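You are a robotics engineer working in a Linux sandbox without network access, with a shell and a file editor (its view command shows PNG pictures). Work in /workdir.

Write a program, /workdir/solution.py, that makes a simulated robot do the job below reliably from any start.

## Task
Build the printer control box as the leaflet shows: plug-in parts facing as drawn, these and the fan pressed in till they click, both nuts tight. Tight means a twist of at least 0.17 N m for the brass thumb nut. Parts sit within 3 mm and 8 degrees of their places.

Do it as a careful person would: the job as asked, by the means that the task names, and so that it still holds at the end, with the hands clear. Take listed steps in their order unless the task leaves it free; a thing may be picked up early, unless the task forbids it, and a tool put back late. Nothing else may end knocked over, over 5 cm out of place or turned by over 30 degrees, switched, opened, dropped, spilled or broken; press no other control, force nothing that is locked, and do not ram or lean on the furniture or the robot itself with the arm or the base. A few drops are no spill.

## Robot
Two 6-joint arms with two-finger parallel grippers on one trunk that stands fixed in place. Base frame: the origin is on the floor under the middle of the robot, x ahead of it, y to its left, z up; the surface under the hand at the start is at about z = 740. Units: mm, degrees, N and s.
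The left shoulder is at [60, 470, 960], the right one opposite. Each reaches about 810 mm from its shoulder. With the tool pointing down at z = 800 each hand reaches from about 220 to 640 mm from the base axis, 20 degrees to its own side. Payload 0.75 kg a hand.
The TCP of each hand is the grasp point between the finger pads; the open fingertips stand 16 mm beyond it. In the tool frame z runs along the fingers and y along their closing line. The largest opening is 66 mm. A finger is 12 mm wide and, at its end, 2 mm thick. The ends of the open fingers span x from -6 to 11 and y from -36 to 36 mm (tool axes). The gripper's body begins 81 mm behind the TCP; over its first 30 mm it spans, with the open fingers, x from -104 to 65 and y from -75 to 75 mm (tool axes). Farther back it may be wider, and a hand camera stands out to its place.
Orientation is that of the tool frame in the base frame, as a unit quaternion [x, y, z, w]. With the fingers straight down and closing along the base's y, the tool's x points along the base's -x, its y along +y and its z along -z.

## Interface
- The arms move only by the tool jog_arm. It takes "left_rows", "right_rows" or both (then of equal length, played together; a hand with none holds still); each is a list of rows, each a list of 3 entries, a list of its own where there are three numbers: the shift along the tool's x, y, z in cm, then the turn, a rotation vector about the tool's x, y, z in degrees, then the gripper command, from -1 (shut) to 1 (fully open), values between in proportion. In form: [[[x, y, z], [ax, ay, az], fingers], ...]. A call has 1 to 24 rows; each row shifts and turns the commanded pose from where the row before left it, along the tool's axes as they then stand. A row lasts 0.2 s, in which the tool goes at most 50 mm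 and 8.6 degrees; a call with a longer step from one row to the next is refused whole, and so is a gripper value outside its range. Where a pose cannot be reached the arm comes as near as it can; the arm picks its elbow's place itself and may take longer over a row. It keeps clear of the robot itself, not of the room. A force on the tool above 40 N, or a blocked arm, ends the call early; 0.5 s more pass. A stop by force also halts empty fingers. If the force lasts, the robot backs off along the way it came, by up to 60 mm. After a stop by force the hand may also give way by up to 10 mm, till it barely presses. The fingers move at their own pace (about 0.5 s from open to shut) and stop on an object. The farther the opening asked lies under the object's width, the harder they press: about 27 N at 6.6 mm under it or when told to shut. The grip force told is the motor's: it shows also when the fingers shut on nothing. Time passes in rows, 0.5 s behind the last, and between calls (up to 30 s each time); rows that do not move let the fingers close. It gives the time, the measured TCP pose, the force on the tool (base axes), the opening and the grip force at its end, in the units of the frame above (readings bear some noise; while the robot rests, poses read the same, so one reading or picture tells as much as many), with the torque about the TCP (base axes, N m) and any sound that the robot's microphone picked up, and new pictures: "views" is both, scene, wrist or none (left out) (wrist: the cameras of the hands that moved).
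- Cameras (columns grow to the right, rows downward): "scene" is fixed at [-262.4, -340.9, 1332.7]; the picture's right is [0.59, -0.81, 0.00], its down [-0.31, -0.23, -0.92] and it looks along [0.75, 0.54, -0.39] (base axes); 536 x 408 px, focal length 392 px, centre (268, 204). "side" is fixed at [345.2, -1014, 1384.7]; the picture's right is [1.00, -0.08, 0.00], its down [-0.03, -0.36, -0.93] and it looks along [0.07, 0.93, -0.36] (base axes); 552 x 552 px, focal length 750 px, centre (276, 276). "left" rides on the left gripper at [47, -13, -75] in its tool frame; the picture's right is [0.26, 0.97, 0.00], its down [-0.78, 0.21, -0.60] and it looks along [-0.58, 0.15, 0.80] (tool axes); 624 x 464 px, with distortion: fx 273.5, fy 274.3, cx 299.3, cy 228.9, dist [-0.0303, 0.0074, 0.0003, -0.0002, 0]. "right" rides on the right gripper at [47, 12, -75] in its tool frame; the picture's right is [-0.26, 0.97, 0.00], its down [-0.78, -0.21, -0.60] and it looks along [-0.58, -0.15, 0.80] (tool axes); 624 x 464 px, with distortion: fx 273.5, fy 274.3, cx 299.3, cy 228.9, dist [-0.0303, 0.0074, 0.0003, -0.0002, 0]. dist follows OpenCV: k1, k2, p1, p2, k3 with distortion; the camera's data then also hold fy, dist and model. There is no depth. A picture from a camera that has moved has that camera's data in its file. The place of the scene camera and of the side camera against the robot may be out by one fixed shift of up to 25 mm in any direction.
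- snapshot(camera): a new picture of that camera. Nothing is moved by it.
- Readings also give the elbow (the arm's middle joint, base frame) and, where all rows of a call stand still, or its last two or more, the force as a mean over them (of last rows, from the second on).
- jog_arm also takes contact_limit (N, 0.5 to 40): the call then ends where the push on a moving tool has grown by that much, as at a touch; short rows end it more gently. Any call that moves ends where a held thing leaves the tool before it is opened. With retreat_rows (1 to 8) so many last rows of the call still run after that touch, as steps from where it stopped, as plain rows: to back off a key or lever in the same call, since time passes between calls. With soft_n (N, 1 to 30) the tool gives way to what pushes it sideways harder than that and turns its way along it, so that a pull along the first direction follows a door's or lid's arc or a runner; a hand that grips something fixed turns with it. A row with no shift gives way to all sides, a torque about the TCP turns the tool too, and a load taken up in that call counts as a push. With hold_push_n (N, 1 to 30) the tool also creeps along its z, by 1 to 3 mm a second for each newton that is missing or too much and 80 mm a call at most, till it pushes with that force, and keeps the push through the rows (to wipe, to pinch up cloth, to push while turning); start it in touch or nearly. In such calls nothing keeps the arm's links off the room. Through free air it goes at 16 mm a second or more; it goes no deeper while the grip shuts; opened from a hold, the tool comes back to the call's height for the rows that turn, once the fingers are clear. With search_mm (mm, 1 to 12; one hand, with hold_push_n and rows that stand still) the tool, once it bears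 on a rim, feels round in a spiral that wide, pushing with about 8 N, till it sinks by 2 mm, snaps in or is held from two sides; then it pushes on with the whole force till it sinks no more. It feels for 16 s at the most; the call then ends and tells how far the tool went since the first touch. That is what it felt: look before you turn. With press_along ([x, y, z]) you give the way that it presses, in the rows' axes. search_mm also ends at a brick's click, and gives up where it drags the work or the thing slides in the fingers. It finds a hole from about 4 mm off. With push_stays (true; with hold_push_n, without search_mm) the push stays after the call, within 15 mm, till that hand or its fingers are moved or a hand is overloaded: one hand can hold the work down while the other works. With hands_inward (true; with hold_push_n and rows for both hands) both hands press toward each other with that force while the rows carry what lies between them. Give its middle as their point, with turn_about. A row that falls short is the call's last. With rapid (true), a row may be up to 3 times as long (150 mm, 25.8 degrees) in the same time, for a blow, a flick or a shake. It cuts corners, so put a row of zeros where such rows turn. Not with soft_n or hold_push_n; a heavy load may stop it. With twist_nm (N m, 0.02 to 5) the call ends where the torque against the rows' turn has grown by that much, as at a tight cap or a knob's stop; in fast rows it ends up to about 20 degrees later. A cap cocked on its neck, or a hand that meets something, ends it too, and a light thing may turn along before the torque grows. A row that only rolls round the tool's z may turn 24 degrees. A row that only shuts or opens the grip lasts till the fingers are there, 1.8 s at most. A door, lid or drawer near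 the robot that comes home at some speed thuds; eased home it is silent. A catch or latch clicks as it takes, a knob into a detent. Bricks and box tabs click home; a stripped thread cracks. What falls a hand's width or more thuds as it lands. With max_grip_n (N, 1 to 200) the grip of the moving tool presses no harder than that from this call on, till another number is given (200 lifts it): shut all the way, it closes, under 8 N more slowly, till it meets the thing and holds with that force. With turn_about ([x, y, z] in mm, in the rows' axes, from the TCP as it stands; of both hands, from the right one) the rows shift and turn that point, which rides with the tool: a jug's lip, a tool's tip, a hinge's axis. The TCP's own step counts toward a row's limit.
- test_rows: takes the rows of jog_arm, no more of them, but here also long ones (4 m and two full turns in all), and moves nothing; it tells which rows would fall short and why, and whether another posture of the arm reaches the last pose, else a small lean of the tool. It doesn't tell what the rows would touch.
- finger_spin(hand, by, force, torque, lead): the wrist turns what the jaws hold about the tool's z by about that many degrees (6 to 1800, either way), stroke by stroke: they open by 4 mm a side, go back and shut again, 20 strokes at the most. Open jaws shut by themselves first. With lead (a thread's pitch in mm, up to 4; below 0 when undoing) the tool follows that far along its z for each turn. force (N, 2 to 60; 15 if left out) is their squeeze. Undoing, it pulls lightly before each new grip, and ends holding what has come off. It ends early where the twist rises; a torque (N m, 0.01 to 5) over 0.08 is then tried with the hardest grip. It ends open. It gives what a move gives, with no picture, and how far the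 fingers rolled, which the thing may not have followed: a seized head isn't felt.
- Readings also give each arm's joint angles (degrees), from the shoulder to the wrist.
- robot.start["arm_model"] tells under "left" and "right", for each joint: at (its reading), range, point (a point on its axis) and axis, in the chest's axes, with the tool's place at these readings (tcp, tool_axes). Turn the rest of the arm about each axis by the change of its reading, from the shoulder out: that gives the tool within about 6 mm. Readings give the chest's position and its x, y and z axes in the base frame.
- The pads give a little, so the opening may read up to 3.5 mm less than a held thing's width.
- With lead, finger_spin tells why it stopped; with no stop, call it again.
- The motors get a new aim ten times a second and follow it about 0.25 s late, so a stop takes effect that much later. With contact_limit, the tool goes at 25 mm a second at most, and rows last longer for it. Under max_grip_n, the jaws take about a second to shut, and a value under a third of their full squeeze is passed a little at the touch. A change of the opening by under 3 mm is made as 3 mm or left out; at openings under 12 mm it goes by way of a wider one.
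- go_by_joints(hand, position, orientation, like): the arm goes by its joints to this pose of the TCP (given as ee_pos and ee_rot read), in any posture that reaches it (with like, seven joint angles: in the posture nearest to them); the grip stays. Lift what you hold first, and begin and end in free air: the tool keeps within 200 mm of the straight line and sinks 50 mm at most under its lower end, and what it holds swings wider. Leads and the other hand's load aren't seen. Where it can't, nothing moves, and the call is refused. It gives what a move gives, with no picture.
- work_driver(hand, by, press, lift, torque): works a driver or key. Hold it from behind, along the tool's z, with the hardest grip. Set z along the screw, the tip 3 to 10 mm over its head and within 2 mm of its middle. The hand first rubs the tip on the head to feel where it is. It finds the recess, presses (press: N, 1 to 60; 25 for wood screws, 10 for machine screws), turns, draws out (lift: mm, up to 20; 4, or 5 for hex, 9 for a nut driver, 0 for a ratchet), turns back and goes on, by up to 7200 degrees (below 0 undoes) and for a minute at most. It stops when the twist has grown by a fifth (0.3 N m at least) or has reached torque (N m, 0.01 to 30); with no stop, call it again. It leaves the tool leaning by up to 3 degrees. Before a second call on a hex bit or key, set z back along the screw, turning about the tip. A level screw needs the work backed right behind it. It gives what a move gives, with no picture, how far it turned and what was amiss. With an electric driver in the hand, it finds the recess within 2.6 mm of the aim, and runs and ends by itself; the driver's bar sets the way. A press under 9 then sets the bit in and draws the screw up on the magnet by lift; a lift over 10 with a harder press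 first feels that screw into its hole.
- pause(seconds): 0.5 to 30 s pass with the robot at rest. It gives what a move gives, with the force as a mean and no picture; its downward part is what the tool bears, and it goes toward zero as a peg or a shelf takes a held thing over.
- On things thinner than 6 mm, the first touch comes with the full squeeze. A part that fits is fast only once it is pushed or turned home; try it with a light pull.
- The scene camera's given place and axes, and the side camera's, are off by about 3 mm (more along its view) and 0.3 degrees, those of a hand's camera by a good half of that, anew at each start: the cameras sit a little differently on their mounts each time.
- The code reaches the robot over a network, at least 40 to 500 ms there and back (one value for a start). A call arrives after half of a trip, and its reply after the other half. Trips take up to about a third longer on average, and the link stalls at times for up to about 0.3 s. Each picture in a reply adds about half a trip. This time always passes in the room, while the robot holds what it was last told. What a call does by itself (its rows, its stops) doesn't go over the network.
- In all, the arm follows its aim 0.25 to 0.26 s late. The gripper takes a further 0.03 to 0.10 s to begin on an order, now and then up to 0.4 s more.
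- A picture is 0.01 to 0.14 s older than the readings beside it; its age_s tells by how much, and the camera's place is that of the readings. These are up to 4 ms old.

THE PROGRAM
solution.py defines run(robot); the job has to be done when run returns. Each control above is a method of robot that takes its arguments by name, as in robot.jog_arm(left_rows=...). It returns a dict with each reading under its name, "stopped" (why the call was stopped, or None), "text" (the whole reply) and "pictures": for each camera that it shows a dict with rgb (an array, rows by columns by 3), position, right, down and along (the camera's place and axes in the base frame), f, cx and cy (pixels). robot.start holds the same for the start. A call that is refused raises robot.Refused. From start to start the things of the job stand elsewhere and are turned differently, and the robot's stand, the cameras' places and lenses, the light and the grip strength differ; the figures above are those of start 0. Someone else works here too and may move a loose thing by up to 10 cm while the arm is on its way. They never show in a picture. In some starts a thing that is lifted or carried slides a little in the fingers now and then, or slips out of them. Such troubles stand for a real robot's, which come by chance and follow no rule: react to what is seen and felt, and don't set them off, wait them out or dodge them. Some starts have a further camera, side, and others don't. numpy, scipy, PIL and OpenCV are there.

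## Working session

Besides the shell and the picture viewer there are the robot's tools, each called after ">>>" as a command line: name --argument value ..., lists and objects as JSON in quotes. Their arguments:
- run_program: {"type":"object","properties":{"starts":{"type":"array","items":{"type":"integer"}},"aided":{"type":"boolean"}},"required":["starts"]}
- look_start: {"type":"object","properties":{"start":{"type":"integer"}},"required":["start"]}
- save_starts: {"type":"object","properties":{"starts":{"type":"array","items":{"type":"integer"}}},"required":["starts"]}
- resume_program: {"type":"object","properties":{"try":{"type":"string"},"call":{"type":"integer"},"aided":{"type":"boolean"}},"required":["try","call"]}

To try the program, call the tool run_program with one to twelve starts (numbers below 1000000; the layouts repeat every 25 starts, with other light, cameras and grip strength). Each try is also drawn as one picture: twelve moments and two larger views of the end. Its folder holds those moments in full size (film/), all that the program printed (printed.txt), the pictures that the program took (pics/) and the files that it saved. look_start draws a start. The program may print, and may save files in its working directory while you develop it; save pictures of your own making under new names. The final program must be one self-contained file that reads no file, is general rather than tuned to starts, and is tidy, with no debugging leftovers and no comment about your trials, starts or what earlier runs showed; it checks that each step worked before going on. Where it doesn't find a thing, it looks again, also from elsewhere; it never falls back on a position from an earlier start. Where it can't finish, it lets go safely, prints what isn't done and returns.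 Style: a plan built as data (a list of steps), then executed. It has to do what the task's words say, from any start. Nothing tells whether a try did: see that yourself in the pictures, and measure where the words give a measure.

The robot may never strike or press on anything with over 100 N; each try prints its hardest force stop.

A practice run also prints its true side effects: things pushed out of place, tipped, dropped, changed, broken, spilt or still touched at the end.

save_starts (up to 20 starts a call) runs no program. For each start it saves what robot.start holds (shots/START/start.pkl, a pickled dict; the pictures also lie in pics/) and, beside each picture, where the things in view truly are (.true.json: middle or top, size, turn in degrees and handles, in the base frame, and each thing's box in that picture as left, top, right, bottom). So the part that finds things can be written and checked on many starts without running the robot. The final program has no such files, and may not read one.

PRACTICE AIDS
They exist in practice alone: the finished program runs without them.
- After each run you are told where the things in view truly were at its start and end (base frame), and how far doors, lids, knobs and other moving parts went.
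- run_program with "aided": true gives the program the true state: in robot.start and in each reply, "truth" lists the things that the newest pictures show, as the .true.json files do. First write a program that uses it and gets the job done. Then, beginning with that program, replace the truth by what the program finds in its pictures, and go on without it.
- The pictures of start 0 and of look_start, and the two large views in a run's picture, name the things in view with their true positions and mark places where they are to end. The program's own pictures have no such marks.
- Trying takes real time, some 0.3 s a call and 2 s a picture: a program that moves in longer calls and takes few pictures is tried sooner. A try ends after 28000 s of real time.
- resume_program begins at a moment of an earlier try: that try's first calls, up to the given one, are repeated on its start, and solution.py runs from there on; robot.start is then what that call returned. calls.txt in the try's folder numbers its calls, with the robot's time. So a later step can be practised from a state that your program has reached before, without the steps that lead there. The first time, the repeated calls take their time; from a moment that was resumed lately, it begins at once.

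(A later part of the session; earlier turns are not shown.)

View /workdir/v/a.png

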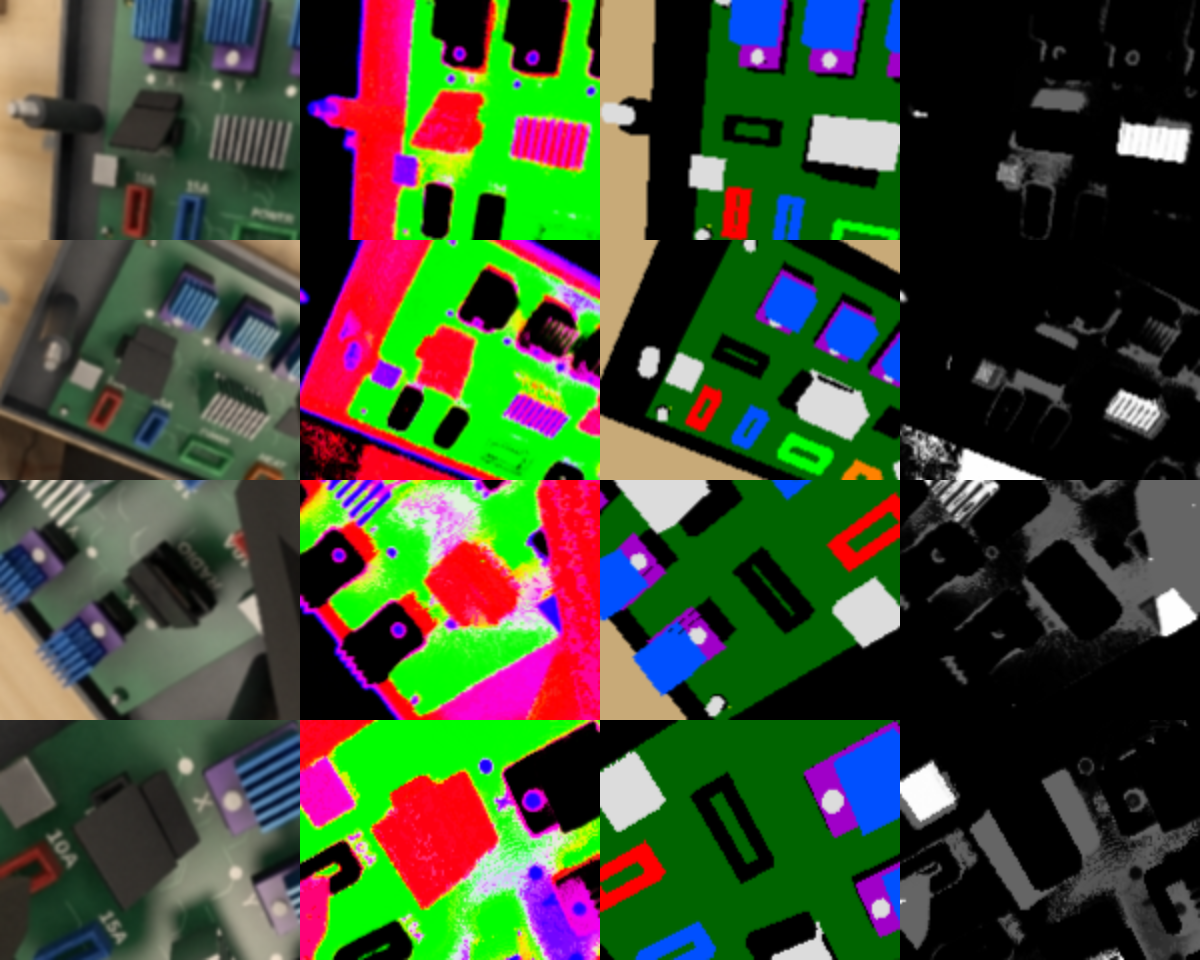

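```bash
cd /workdir; cat cfg.txt; echo; wc -l src/*.py; cat src/h_finder.py
```

```text
{'cap':450,'from':('028_start19',7,7),'last':7,'resync':1,'pre':"r=b.bench.one('radio'); r.T=b.case.T@PLAN[7].details[1]; b.finder.find_again(r); save('found'); report(b.bench)"}

   127 src/a_geom.py
   342 src/b_vision.py
   114 src/c_models.py
    65 src/d_camera.py
   142 src/e_arm.py
    91 src/f_bench.py
   136 src/g_hand.py
   460 src/h_finder.py
   238 src/i_planner.py
   497 src/j_builder.py
    55 src/k_plan.py
  2267 total


# ---------------------------------------------------------------- finding the things

CELL = 4.0
GROUND = np.dstack(np.meshgrid(np.arange(160, 900, CELL), np.arange(-640, 700, CELL), indexing="ij"))
BENCH_SIDES = 560.0  # how far the bench reaches, at the least, to either side of the case
DRIFT = spread(1.5, 0.5)
LYING_FLAT = spread((1e3, 1e3, 0.3), (0.1, 0.1, 1e3))

# Big things: their main colour (None: any but the bench's), and the usual heights of that colour and of their origin.
BIG = {"case": ("black", 8, 0), "main board": ("circuit", 17, 17.6), "hood": ("grey", 35, 8),
       "module board": (None, 8, 0), "hood board": (None, 8, 0)}
# Small parts: how many there are and the colours they are spotted by.
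SMALL = {"driver": (4, ("blue", "purple")), "blue fuse": (1, ("blue",)), "red fuse": (1, ("red",)),
         "fan": (1, ("black",)), "nut": (2, ("brass",)), "green plug": (1, ("green",)),
         "orange plug": (1, ("orange",)), "radio": (1, ("black",))}
LOOK_ALIKES = [("blue", "purple"), ("red", "orange", "brass"), ("green", "circuit"), ("black", "circuit", "purple", "blue")]
# The turns about its own z after which a part looks and fits the same.
SYMMETRY = {"red fuse": 180, "blue fuse": 180, "fan": 90, "nut": 30, "hood": 180}
# The wire holes or shield that mark a front: places across it, its y, the mark's height and that of a plain strip.
MARKS = {"green plug": ((-7.6, -2.5, 2.5, 7.6), -6, 13.8, 18.6), "orange plug": ((-2.5, 2.5), -6, 13.8, 18.6),
         "radio": ((-4, 0, 4), -2, 15, 24)}
NUT_OVER = shift(z=18) @ turn(x=180)
SIDES_DOWN = [pose(), turn(x=180), turn(x=90), turn(y=90), turn(x=-90), turn(y=-90)]


def ground_map(views, layer, height):
    """One layer of each view laid on a level and averaged, steep views counting most; and where any view sees."""
    points = np.dstack([GROUND, np.full(GROUND.shape[:2], BENCH + height)])
    total = weights = 0
    for view in views:
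        pixels = view.pixels(points)
        weight = view.shows(pixels) * unit(points - view.camera[:3, 3])[..., 2] ** 8
        total, weights = total + weight * sample(layer(view).astype(np.float32), pixels), weights + weight
    return total / (weights + 1e-6), weights > 0.003


def peaks(score, count, apart):
    """The cells with the highest scores, each this far from the others."""
    score, cells = score.copy(), []
    for _ in range(count):
        cells.append(np.unravel_index(score.argmax(), score.shape))
        score[norm(GROUND - GROUND[cells[-1]]) < apart] = -np.inf
    return cells


def beyond_outline(kind, yaw):
    """How far each cell of a square round a big thing lies outside its outline."""
    spots = CELL * (np.indices((91, 91)).transpose(1, 2, 0) - 45)
    return (np.abs(spots @ turn(z=yaw)[:2, :2]) - SHAPES[kind].half[:2]).max(-1)


def rectangles(kind, views, front, near, count):
    """The likeliest poses of a big thing: where its colour fills its outline and ends there."""
    colour, height, level = BIG[kind]
    chance, seen = ground_map(views, lambda view: view.chance(COLOUR[colour or "wood"]), height)
    seen &= GROUND[..., 0] > front
    excess = chance - 0.4 if colour else np.clip(np.percentile(chance[seen & near], (15, 75)).mean() - chance, -0.15, 0.15)
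    evidence = (excess * seen).astype(np.float32)
    yaws, scores = np.arange(-180, 0, 5), []
    for yaw in yaws:
        outside = beyond_outline(kind, yaw)
        scores.append(cv2.filter2D(evidence, -1, np.select([outside < 0, outside < 24], [1.0, -1.0])))
    best, turns = np.where(near, np.max(scores, axis=0), -1e9), yaws[np.argmax(scores, axis=0)]
    return [shift(*GROUND[cell], BENCH + level) @ turn(z=turns[cell]) for cell in peaks(best, count, 45)]


def fit_views(shape, T, covariance, views, reaches=(6, 4, 3, 2, 2)):
    """Fits a shape to several pictures in turn; the last one has the most say."""
    fits = []
    for view in views:
        fits.append(view.fit(shape, T, covariance + DRIFT, reaches))
        T, covariance = fits[-1].T, fits[-1].covariance
    return Fit(T, covariance, *np.mean([(fit.edges, fit.colours, fit.area) for fit in fits], axis=0))


def calibrate(hands, sightings):
    """Finds each joint's hidden offset and the things' poses so that all sightings agree."""
    unknowns = hands + list(dict.fromkeys(thing for _, thing, _ in sightings))
    slots = {one: 6 * k + np.arange(6) for k, one in enumerate(unknowns)}
    for round_ in range(10):
        knowledge, pull = np.eye(6 * len(unknowns)) * 1e-4, np.zeros(6 * len(unknowns))
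        terms = [(slots[hand], np.eye(6), -hand.offsets, spread((0.7, 0.7, 1), 2.2)) for hand in hands]
        for thing in unknowns[len(hands):]:
            miss = gap(thing.T, levelled(thing.T, BENCH + BIG[thing.kind][2]))
            if thing.kind == "case" or (len(sightings) > 5 and norm(miss[3:]) < 1.3 and abs(miss[2]) < 5.5):
                terms.append((slots[thing], np.eye(6), miss, LYING_FLAT))
        for shot, thing, fit in sightings:
            chain, q = shot.hand.chain, shot.reading + shot.hand.offsets
            seen = fit.moved(chain.forward(q))
            miss, covariance = gap(seen.T, thing.T), 4 * seen.covariance + spread(0.7, 0.25)
            doubt = 1 + (round_ > 1) * miss @ np.linalg.solve(covariance, miss) / 12
            terms.append((np.r_[slots[shot.hand], slots[thing]], np.c_[chain.jacobian(q, fit.T[:3, 3]), -np.eye(6)],
                          miss, covariance * doubt))
        for slot, J, miss, covariance in terms:
            knowledge[np.ix_(slot, slot)] += J.T @ np.linalg.solve(covariance, J)
            pull[slot] += J.T @ np.linalg.solve(covariance, miss)
        step = np.linalg.solve(knowledge, pull)
        for hand in hands:
            hand.offsets = hand.offsets + step[slots[hand]]
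        for thing in unknowns[len(hands):]:
            thing.T = nudge(thing.T, step[slots[thing]])


def levelled(T, height):
    return shift(T[0, 3], T[1, 3], height) @ turn(z=heading(T[:3, 0]))


def mark_evidence(kind, T, views):
    """Above zero where the pictures show a part's mark on the face that T makes its front, below where not."""
    across, y, mark, plain = MARKS[kind]
    evidence = 0.0
    for view in views:
        pixels = view.pixels(carry(T, [[(x, y, z) for x in across] for z in (mark, plain)]))
        facing = -T[:3, 1] @ unit(view.camera[:3, 3] - carry(T, (0, y, mark)))
        if facing > 0.25 and view.shows(pixels).all():
            ratio = np.divide(*sample(view.image, pixels).max(2).mean(1) + 10)
            evidence += facing * np.clip(4 * (ratio - 1.3) if kind == "radio" else 5 * (0.75 - ratio), -1, 1)
    return evidence


def neck_evidence(T, views):
    """Above zero where the pictures show a nut's neck at the end where T has it, below where at the other."""
    evidence = 0.0
    for view in views:
        facing = -T[:3, 2] @ unit(view.camera[:3, 3] - T[:3, 3])
        near, far = (view.fit(SHAPES["nut"], one, spread(1.5, 3), (4, 3, 2, 2)).edges
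                     for one in (T, T @ NUT_OVER)[::1 if facing > 0 else -1])
        evidence += facing * (near - (1 - 0.22 * abs(facing)) * far)
    return evidence


def likeliest_turn(shape, T, views):
    """T, unless the pictures plainly show the part turned by some quarters about its thinnest axis."""
    axis = np.eye(3)[shape.half.argmin()]
    turns = [T @ pose(shape.middle) @ turn(*by * axis) @ pose(-shape.middle) for by in range(0, 360, 90)]
    fits = [[view.fit(shape, one, spread(1.5, 3), (5, 3, 2, 2)) for view in views] for one in turns]
    return turns[np.argmax([sum(fit.edges + fit.colours for fit in row) + 0.2 * (row is fits[0]) for row in fits])]


class Finder:
    """Looks over the bench with the hand cameras and enters what it finds."""

    def __init__(self, bench, hands):
        self.bench, self.hands = bench, hands
        self.shots = []

    def views(self):
        return (shot.hand.view(shot) for shot in self.shots)

    def call(self, hand):
        """Gets the other hand out of this one's way."""
        for other in self.hands:
            if other is not hand:
                other.park()
        return hand

    def nearest_hand(self, point):
        return self.call(min(self.hands, key=lambda hand: norm(point - hand.chain.shoulder)))

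    def sweep(self, twist=0):
        """Pictures of the whole working area from high above."""
        shots = []
        for hand in self.hands:
            side = np.sign(hand.chain.shoulder[1])
            self.call(hand).jaws = FULL_OPENING
            for x, y, yaw in ((300, 400, -70), (440, 420, 15), (550, 400, -20), (540, 230, 20),
                              (440, 230, -25), (430, 70, -10), (310, 120, -90)):
                hand.move(shift(x, side * y, BENCH + 200) @ turn(z=side * (yaw + twist)) @ DOWN)
                shots.append(hand.shoot())
        return shots

    def survey(self):
        for hand in self.hands:
            hand.step(shift(z=4) @ hand.tool)
        self.shots = self.sweep()
        for hand in self.hands:
            images = [shot.image for shot in self.shots if shot.hand is hand]
            hand.camera.balance(images)
            hand.camera.calibrate(images, FULL_OPENING)
        self.find_front()
        self.guess_big_things()
        self.bench.obstacles.append(obstacle(box("black", (0, 1000), 1400, (0, BENCH + 50))[1]))
        sightings = []
        for hand in self.hands[::-1]:
            near = min(self.bench.all("main board", "hood"), key=lambda thing: norm(thing.middle - hand.chain.shoulder))
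            for thing, count in ((near, 6), (self.bench.one("case"), 3)):
                self.sight(self.call(hand), thing, count, sightings)
        self.bench.obstacles.pop()
        self.find_front()
        self.find_boards()
        self.find_obstacles()

    def find_front(self):
        wood, seen = ground_map(self.views(), lambda view: view.chance(COLOUR["wood"]), 0)
        step = np.convolve(((wood - 0.5) * seen).sum(1) / (seen.sum(1) + 20), np.repeat([1, -1], 6), "same")
        self.bench.front = GROUND[np.argmax(step[:len(step) // 2]), 0, 0] - CELL / 2

    def guess_big_things(self):
        views = list(self.views())
        for kind in ("main board", "hood", "case"):
            guesses = rectangles(kind, views, self.bench.front + 20, True, 1)
            self.bench.things.append(Thing(kind, guesses[0]))
            log('guess', kind, brief(guesses[0]))  # dev
        self.find_obstacles()

    def find_obstacles(self):
        """Whatever else covers a good patch of the bench is taken to be tall."""
        bare, seen = ground_map(self.views(), lambda view: view.chance(COLOUR["wood"]) + view.chance(COLOUR["fibre"]), 0)
        foreign = seen & (bare < 0.65) & (GROUND[..., 0] > self.bench.front + 60) & ~self.surroundings(45)
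        foreign &= np.abs(GROUND[..., 1] - self.bench.one("case").T[1, 3]) < BENCH_SIDES
        count, labels = cv2.connectedComponents(cv2.morphologyEx(foreign.astype(np.uint8), cv2.MORPH_OPEN, np.ones((15, 15))))
        del self.bench.obstacles[1:]
        for label in range(1, count):
            corners = cv2.approxPolyDP(cv2.convexHull(GROUND[labels == label].astype(np.float32)), 4, True)[:, 0]
            self.bench.obstacles.append(obstacle([(x + rise / 2, y, BENCH + rise) for x, y in corners for rise in (0, 280)]))
            log('obstacle', corners.min(0), corners.max(0))  # dev

    def surroundings(self, margin):
        """The cells of the bench that lie under the big things or this near to them."""
        covered = np.any([thing.covers(GROUND, margin) for thing in self.bench.all(*BIG)], axis=0)
        return covered & (GROUND[..., 0] > self.bench.front + 6)

    def locate(self, thing, view, within):
        """The best fit in one picture of a big thing that may lie this far from where it is entered."""
        near = norm(GROUND - thing.T[:2, 3]) < within
        guess, = rectangles(thing.kind, [view], self.bench.front, near, 1)
        fits = [view.fit(thing.shape, T @ shift(z=rise), spread(15, 5), (16, 12, 8, 5, 3, 2, 2))
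                for T in (thing.T, guess, guess @ turn(z=180)) for rise in (0, 12)]
        return max(fits, key=lambda fit: fit.merit * fit.edges * (1 + 0.04 * fit.T[:3, 0] @ thing.T[:3, 0]))

    def sight(self, hand, thing, count, sightings):
        """Looks at a big thing in unlike postures, which shows where it is and how the joints are off."""
        postures, found = [], 0
        for _ in range(2 * count):
            poses, directions = hand.viewpoints(thing.middle, 230)
            joints = hand.chain.solve(poses) / (15, 15, 20, 25, 25, 70)
            novelty = np.min([norm(joints - q) for q in postures], axis=0) if postures else 10 * directions[:, 2]
            probe = hand.view(self.shots[0]._replace(opening=FULL_OPENING))
            shares = np.array([probe.share(thing.shape, probe.camera @ inverse(camera) @ thing.T)
                               for camera in poses @ hand.camera.mount])
            shot = hand.shoot_from(poses, 30 * np.maximum(0.92 - shares, 0) + 10 * (directions[:, 2] < 0.72) - novelty)
            postures.append(hand.joints / (15, 15, 20, 25, 25, 70))
            self.shots.append(shot)
            fit = self.locate(thing, hand.view(shot), 130)
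            log('sight', hand.name, thing.kind, fit.edges, fit.colours, gap(thing.T, fit.T))  # dev
            if fit.edges > 0.5 and fit.colours > 0.5:
                if norm(gap(thing.T, fit.T)) > 25 + 25 * (found < 2):
                    sightings[:] = [one for one in sightings if one[1] is not thing]
                    thing.T = fit.T
                sightings.append((shot, thing, fit.moved(inverse(hand.tool))))
                calibrate(self.hands, sightings)
                found += 1
                if found == count:
                    return
        if not found:
            raise Trouble("the %s was not found" % thing.kind)

    def find_boards(self):
        """Finds the two flat boards that the parts were laid out on."""
        views = [view.past(self.bench.things) for view in self.views()]
        for kind, load in (("module board", "main board"), ("hood board", "hood")):
            fits = []
            for T in rectangles(kind, views, self.bench.front, norm(GROUND - self.bench.one(load).T[:2, 3]) < 220, 3):
                best = sorted(views, key=lambda view: view.share(SHAPES[kind], T) / norm(gap(view.camera, T)[:3]))[-5:]
                for _ in range(4):
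                    fits.append(fit_views(SHAPES[kind], T, spread((8, 8, 0), (0, 0, 4)), best, (10, 6, 3, 2, 2)))
                    T = levelled(fits[-1].T, BENCH) @ turn(z=180)
            log(kind, np.array([100 * f.edges * f.colours for f in fits]))  # dev
            best = max(fits, key=lambda fit: fit.edges * fit.colours * (1 + 0.15 * fit.T[0, 1]))
            self.bench.things.append(Thing(kind, levelled(best.T, BENCH)))

    def vents(self):
        return [Thing("vents", self.bench.one("hood").T)]

    def candidates(self, kind):
        """Places where the part's colour shows and no known thing accounts for it, the likeliest first."""
        def unaccounted(view):
            known = view.backdrop(self.bench.things + self.vents())[1]
            return view.chance(*keys) * ~widen(np.isin(known, keys), 4) * np.where(widen(np.isin(known, alike), 4), 0.4, 1)

        keys = [COLOUR[key] for key in SMALL[kind][1]]
        alike = [COLOUR[name] for name in next(names for names in LOOK_ALIKES if SMALL[kind][1][0] in names)]
        heights = np.maximum(self.bench.level(GROUND) - BENCH, 6) + 7
        chance, size = ground_map(self.views(), unaccounted, heights)[0], SHAPES[kind].half.max() / CELL
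        score = cv2.GaussianBlur(chance, (0, 0), size / 2) - 1.5 * cv2.GaussianBlur(chance, (0, 0), 2 * size)
        points = np.c_[GROUND.reshape(-1, 2), np.full(score.size, BENCH + 5)]
        score *= (self.bench.room(points, self.bench.things, 0) > 20).reshape(score.shape)
        score *= 0.5 * self.surroundings(60) + 0.5 * self.surroundings(150)
        return [np.r_[GROUND[cell], BENCH + heights[cell]] for cell in peaks(score, 8, 22) if score[cell] > 0.05]

    def close_views(self, point):
        """Two near pictures of a place from unlike directions; those at hand are used again."""
        views, sides = [], []
        for shot in self.shots[::-1]:
            camera = shot.hand.chain.forward(shot.reading + shot.hand.offsets) @ shot.hand.camera.mount
            side = camera[:3, 3] - point
            if len(views) < 2 and norm(side) < 185 and angle(side, UP) < 45 and all(angle(side, s) > 30 for s in sides):
                view = shot.hand.view(shot)
                if view.shows(view.pixels(point + box("black", 40, 40, 20)[1])).all():
                    views.append(view)
                    sides.append(side)
        while len(views) < 2:
            views.append(self.close_view(point, sides))
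            sides.append(views[-1].camera[:3, 3] - point)
        return views

    def close_view(self, point, sides, distance=155):
        """A new picture of a place, slantwise and from another direction than these."""
        hand = self.nearest_hand(point)
        poses, directions = hand.viewpoints(point, distance)
        alike = sum(np.maximum(45 - angle(directions, side), 0) for side in sides)
        self.shots.append(hand.shoot_from(poses, hand.travel(poses) + np.abs(angle(directions, UP) - 30) / 4
                                          + alike / 3 + 10 * self.blocked(point, directions)))
        return hand.view(self.shots[-1])

    def facing_view(self, point, normals):
        """A new picture of a place, from where the faces with these normals show best."""
        hand = self.nearest_hand(point)
        poses, directions = hand.viewpoints(point, 150)
        facing = np.clip(directions @ np.transpose(normals), 0.25, 0.65).sum(1)
        self.shots.append(hand.shoot_from(poses, hand.travel(poses) - 30 * facing + 10 * self.blocked(point, directions)))
        return hand.view(self.shots[-1])

    def blocked(self, point, directions):
        return np.any([self.bench.room(point + reach * directions) < 8 for reach in (28, 42)], axis=0)

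    def recognise(self, kind, point, views):
        """The best fit of a small part near a point, whichever way it lies."""
        shape, keys = SHAPES[kind], [COLOUR[key] for key in SMALL[kind][1]]
        known = [thing for thing in self.bench.all(*SMALL) if norm(thing.middle - point) < 70]
        views = [view.past(known, 1).past(self.bench.all(*BIG) + self.vents(), 2, keys) for view in views]
        point = self.colour_middle(keys, point, views, shape.half.max() + 4)
        anchor = np.concatenate([face for face, colour in zip(shape.faces, shape.colours) if colour in keys]).mean(0)
        sides = SIDES_DOWN[:{360: 6, 180: 4}.get(SYMMETRY.get(kind, 360), 3)]
        level, best = self.bench.level(point), []
        for tilt, favour in ((3, 1.15), (15, 1)):
            fits = []
            for side, yaw in itertools.product(sides, range(0, 360, 30)):
                T = turn(z=yaw) @ side @ pose(-anchor)
                height = level - carry(T, shape.corners)[:, 2].min() if tilt < 5 else point[2]
                T = pose(views[0].on_level(views[0].pixels(point), height)) @ T
                fits.append((views[0].fit(shape, T, spread((4, 4, 2), (tilt, tilt, 15)), (10, 6, 4)), side))
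            fits.sort(key=lambda one: -one[0].merit)
            for fit, side in fits[:12]:
                fit = fit_views(shape, fit.T, spread(2, (tilt, tilt, 12)), views[::-1])
                fit = fit_views(shape, fit.T, spread(1, (tilt / 2, tilt / 2, 6)), views, (4, 3, 2, 2))
                best.append((fit.merit * favour * (1.1 if side[2, 2] == 1 else 1), fit))
        return max(best, key=lambda one: one[0])[1]

    @staticmethod
    def colour_middle(keys, point, views, radius):
        """Where the lines of sight through the middles of the coloured patches near a point meet."""
        for _ in range(4):
            knowledge, pull = np.eye(3) * 0.02, point * 0.02
            for view in views:
                rows, columns = np.nonzero((view.chance(*keys) > 0.5) & ~view.hidden)
                rays = unit(view.lens.rays[rows, columns] @ view.camera[:3, :3].T)
                rays = rays[norm(np.cross(rays, point - view.camera[:3, 3])) < radius]
                if len(rays):
                    across = np.eye(3) - np.outer(*[unit(rays.mean(0))] * 2)
                    knowledge, pull = knowledge + across, pull + across @ view.camera[:3, 3]
            point = np.linalg.solve(knowledge, pull)
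        return point

    def search(self, kind):
        """Enters the missing parts of this kind that the pictures at hand lead to; tells whether all are there."""
        count, keys = SMALL[kind]
        if kind == "radio" and not self.bench.all(kind):
            with contextlib.suppress(Trouble):
                self.look_in_nest(kind, self.bench.one("module board").T @ RADIO_NEST)
        for point in self.candidates(kind) if len(self.bench.all(kind)) < count else []:
            if any(norm(thing.middle - point) < 13 for thing in self.bench.all(*SMALL)):
                continue
            try:
                views = self.close_views(point)
            except Trouble:
                continue
            rivals = [other for other in SMALL if other == kind or keys[0] == SMALL[other][1][0] == "blue"]
            fits = {other: self.recognise(other, point, views) for other in rivals}
            found, fit = max(fits.items(), key=lambda item: item[1].merit)
            log('search', kind, point, [(k, round(float(f.edges), 2), round(float(f.colours), 2), int(f.merit)) for k, f in fits.items()])  # dev
            bare = views[-1].past(self.bench.all("case", "main board", *SMALL))
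            halo = bare.halo(SHAPES[found], fit.T, [COLOUR[key] for key in keys])
            overlap = -self.bench.room(carry(fit.T, SHAPES[found].points), floor=0).min()
            log('   halo', halo, overlap)  # dev
            clear = fit.edges - halo > (0.48 if found == "radio" else 0.42) and fit.colours > 0.55
            if clear and overlap < 6 and len(self.bench.all(found)) < SMALL[found][0]:
                over = found == "nut" and neck_evidence(fit.T, views) < 0
                self.enter(Thing(found, fit.T @ NUT_OVER if over else likeliest_turn(SHAPES[found], fit.T, views)))
            if len(self.bench.all(kind)) == count:
                break
        return len(self.bench.all(kind)) == count

    def look_in_nest(self, kind, nest):
        """Enters a part if a picture from the front shows its outline in this nest."""
        view = self.facing_view(carry(nest, SHAPES[kind].middle), [-nest[:3, 1]]).past(self.bench.all(*SMALL), 1)
        fit = view.fit_closely(SHAPES[kind], nest, spread(4, 3), (14, 9, 5, 3, 2, 2))
        log('nest', fit.edges, fit.colours, gap(nest, fit.T))  # dev
        if fit.edges > 0.45:
            self.enter(Thing(kind, fit.T))

    def enter(self, thing):
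        """Enters a part at the height where it just touches what it lies on; a black patch with no shield is no radio."""
        self.bench.things.append(thing)
        mark = self.tell_front(thing) if thing.kind in MARKS else 0
        rise = self.bench.rise_to_rest(thing)
        thing.T = shift(z=rise * (-4 < rise < 7)) @ thing.T
        if thing.kind == "radio" and mark < -0.3:
            self.bench.things.remove(thing)

    def find_parts(self, *needed):
        """Enters the small parts that are missing, with new sweeps while any of these kinds is."""
        for twist in (None, 12, -15):
            if twist or not self.shots:
                self.shots = self.sweep(twist or 0)
            if not [kind for kind in SMALL if not self.search(kind) and kind in needed]:
                break

    def find_again(self, thing):
        """Looks for a thing that is not where it was entered: first round that place, then everywhere."""
        point = np.r_[thing.middle[:2], self.bench.level(thing.middle) + 15]
        self.shots = []
        if thing.kind in BIG:
            return self.follow_big(thing)
        self.bench.things.remove(thing)
        self.close_view(point, [self.close_view(point, [], 230).camera[:3, 3] - point], 230)
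        self.find_parts(thing.kind)

    def follow_big(self, thing):
        sides = []
        for distance in (260, 320, 260, 320):
            view = self.close_view(thing.middle, sides, distance)
            sides.append(view.camera[:3, 3] - thing.middle)
            fit = self.locate(thing, view, 160)
            if fit.edges > 0.5 and fit.colours > 0.5:
                moved, thing.T = norm(gap(thing.T, fit.T)), fit.T
                if moved < 10:
                    return
        raise Trouble("the %s was not found again" % thing.kind)

    def tell_front(self, thing):
        """Turns the entry of a plug or the radio so that its front is where pictures show its mark; gives how well they do."""
        turns = [turn(z=yaw) for yaw in range(0, 360, 90 if thing.kind == "orange plug" else 180)]
        views = []
        for _ in range(4):
            evidence = np.array([mark_evidence(thing.kind, thing.T @ one, views) for one in turns])
            fronts = np.array([-(thing.T @ one)[:3, 1] for one in turns])
            unseen = (np.abs(evidence) < 0.3) & (fronts[:, 2] > -0.55)
            if np.diff(np.sort(evidence))[-1] > 0.35 and not (unseen.any() and evidence.max() < 0.35):
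                break
            view = self.facing_view(thing.middle, fronts[unseen if unseen.any() else fronts[:, 2] > -0.55])
            seen = view.fit(thing.shape, thing.T, spread(2.5, 3))
            view.camera = thing.T @ inverse(seen.T) @ view.camera
            views.append(view)
        evidence = [mark_evidence(thing.kind, thing.T @ one, views) for one in turns]
        log('front', thing.kind, np.array(evidence) * 10, len(views))  # dev
        thing.T = thing.T @ turns[np.argmax(evidence)]
        return max(evidence)
```

```bash
cd /workdir; cat exp/n11.py; cat ld.py
```

```text
exec(open('/workdir/ld.py').read())
f=state('032_start19','found'); ims=[]; P=np.array([353,155,765.])
for sh in shots_at('032_start19',f,[6,9,24,28]):
    v=sh.hand.view(sh); known=v.backdrop(f.bench.things+f.vents())[1]
    old=v.chance(COLOUR['black'])*~widen(known==COLOUR['black'],4)*np.where(widen(np.isin(known,[COLOUR[c] for c in("black", "circuit", "purple", "blue")]),4),.4,1)
    row=[]
    for im in (v.image,np.dstack([v.chance(COLOUR['black']),v.chance(COLOUR['circuit']),v.chance(COLOUR['grey'])])*255,PAL[np.maximum(known,0)%11],np.dstack([old]*3)*255):
        row.append(cv2.resize(cv2.getRectSubPix(np.clip(im,0,255).astype(np.uint8),(150,120),tuple(map(float,v.pixels(P)))),None,fx=2,fy=2))
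    ims+=row
show(ims,4)
import glob
for _f in sorted(glob.glob('/workdir/src/*.py')): exec(compile(open(_f).read(),_f,'exec'))
if 'run' not in globals(): run=None
exec(open('/workdir/exp/dev.py').read())
exec(open('/workdir/exp/vt.py').read())
np.set_printoptions(precision=1)
import os; os.path.exists('/workdir/v/a.png') and os.remove('/workdir/v/a.png')
```

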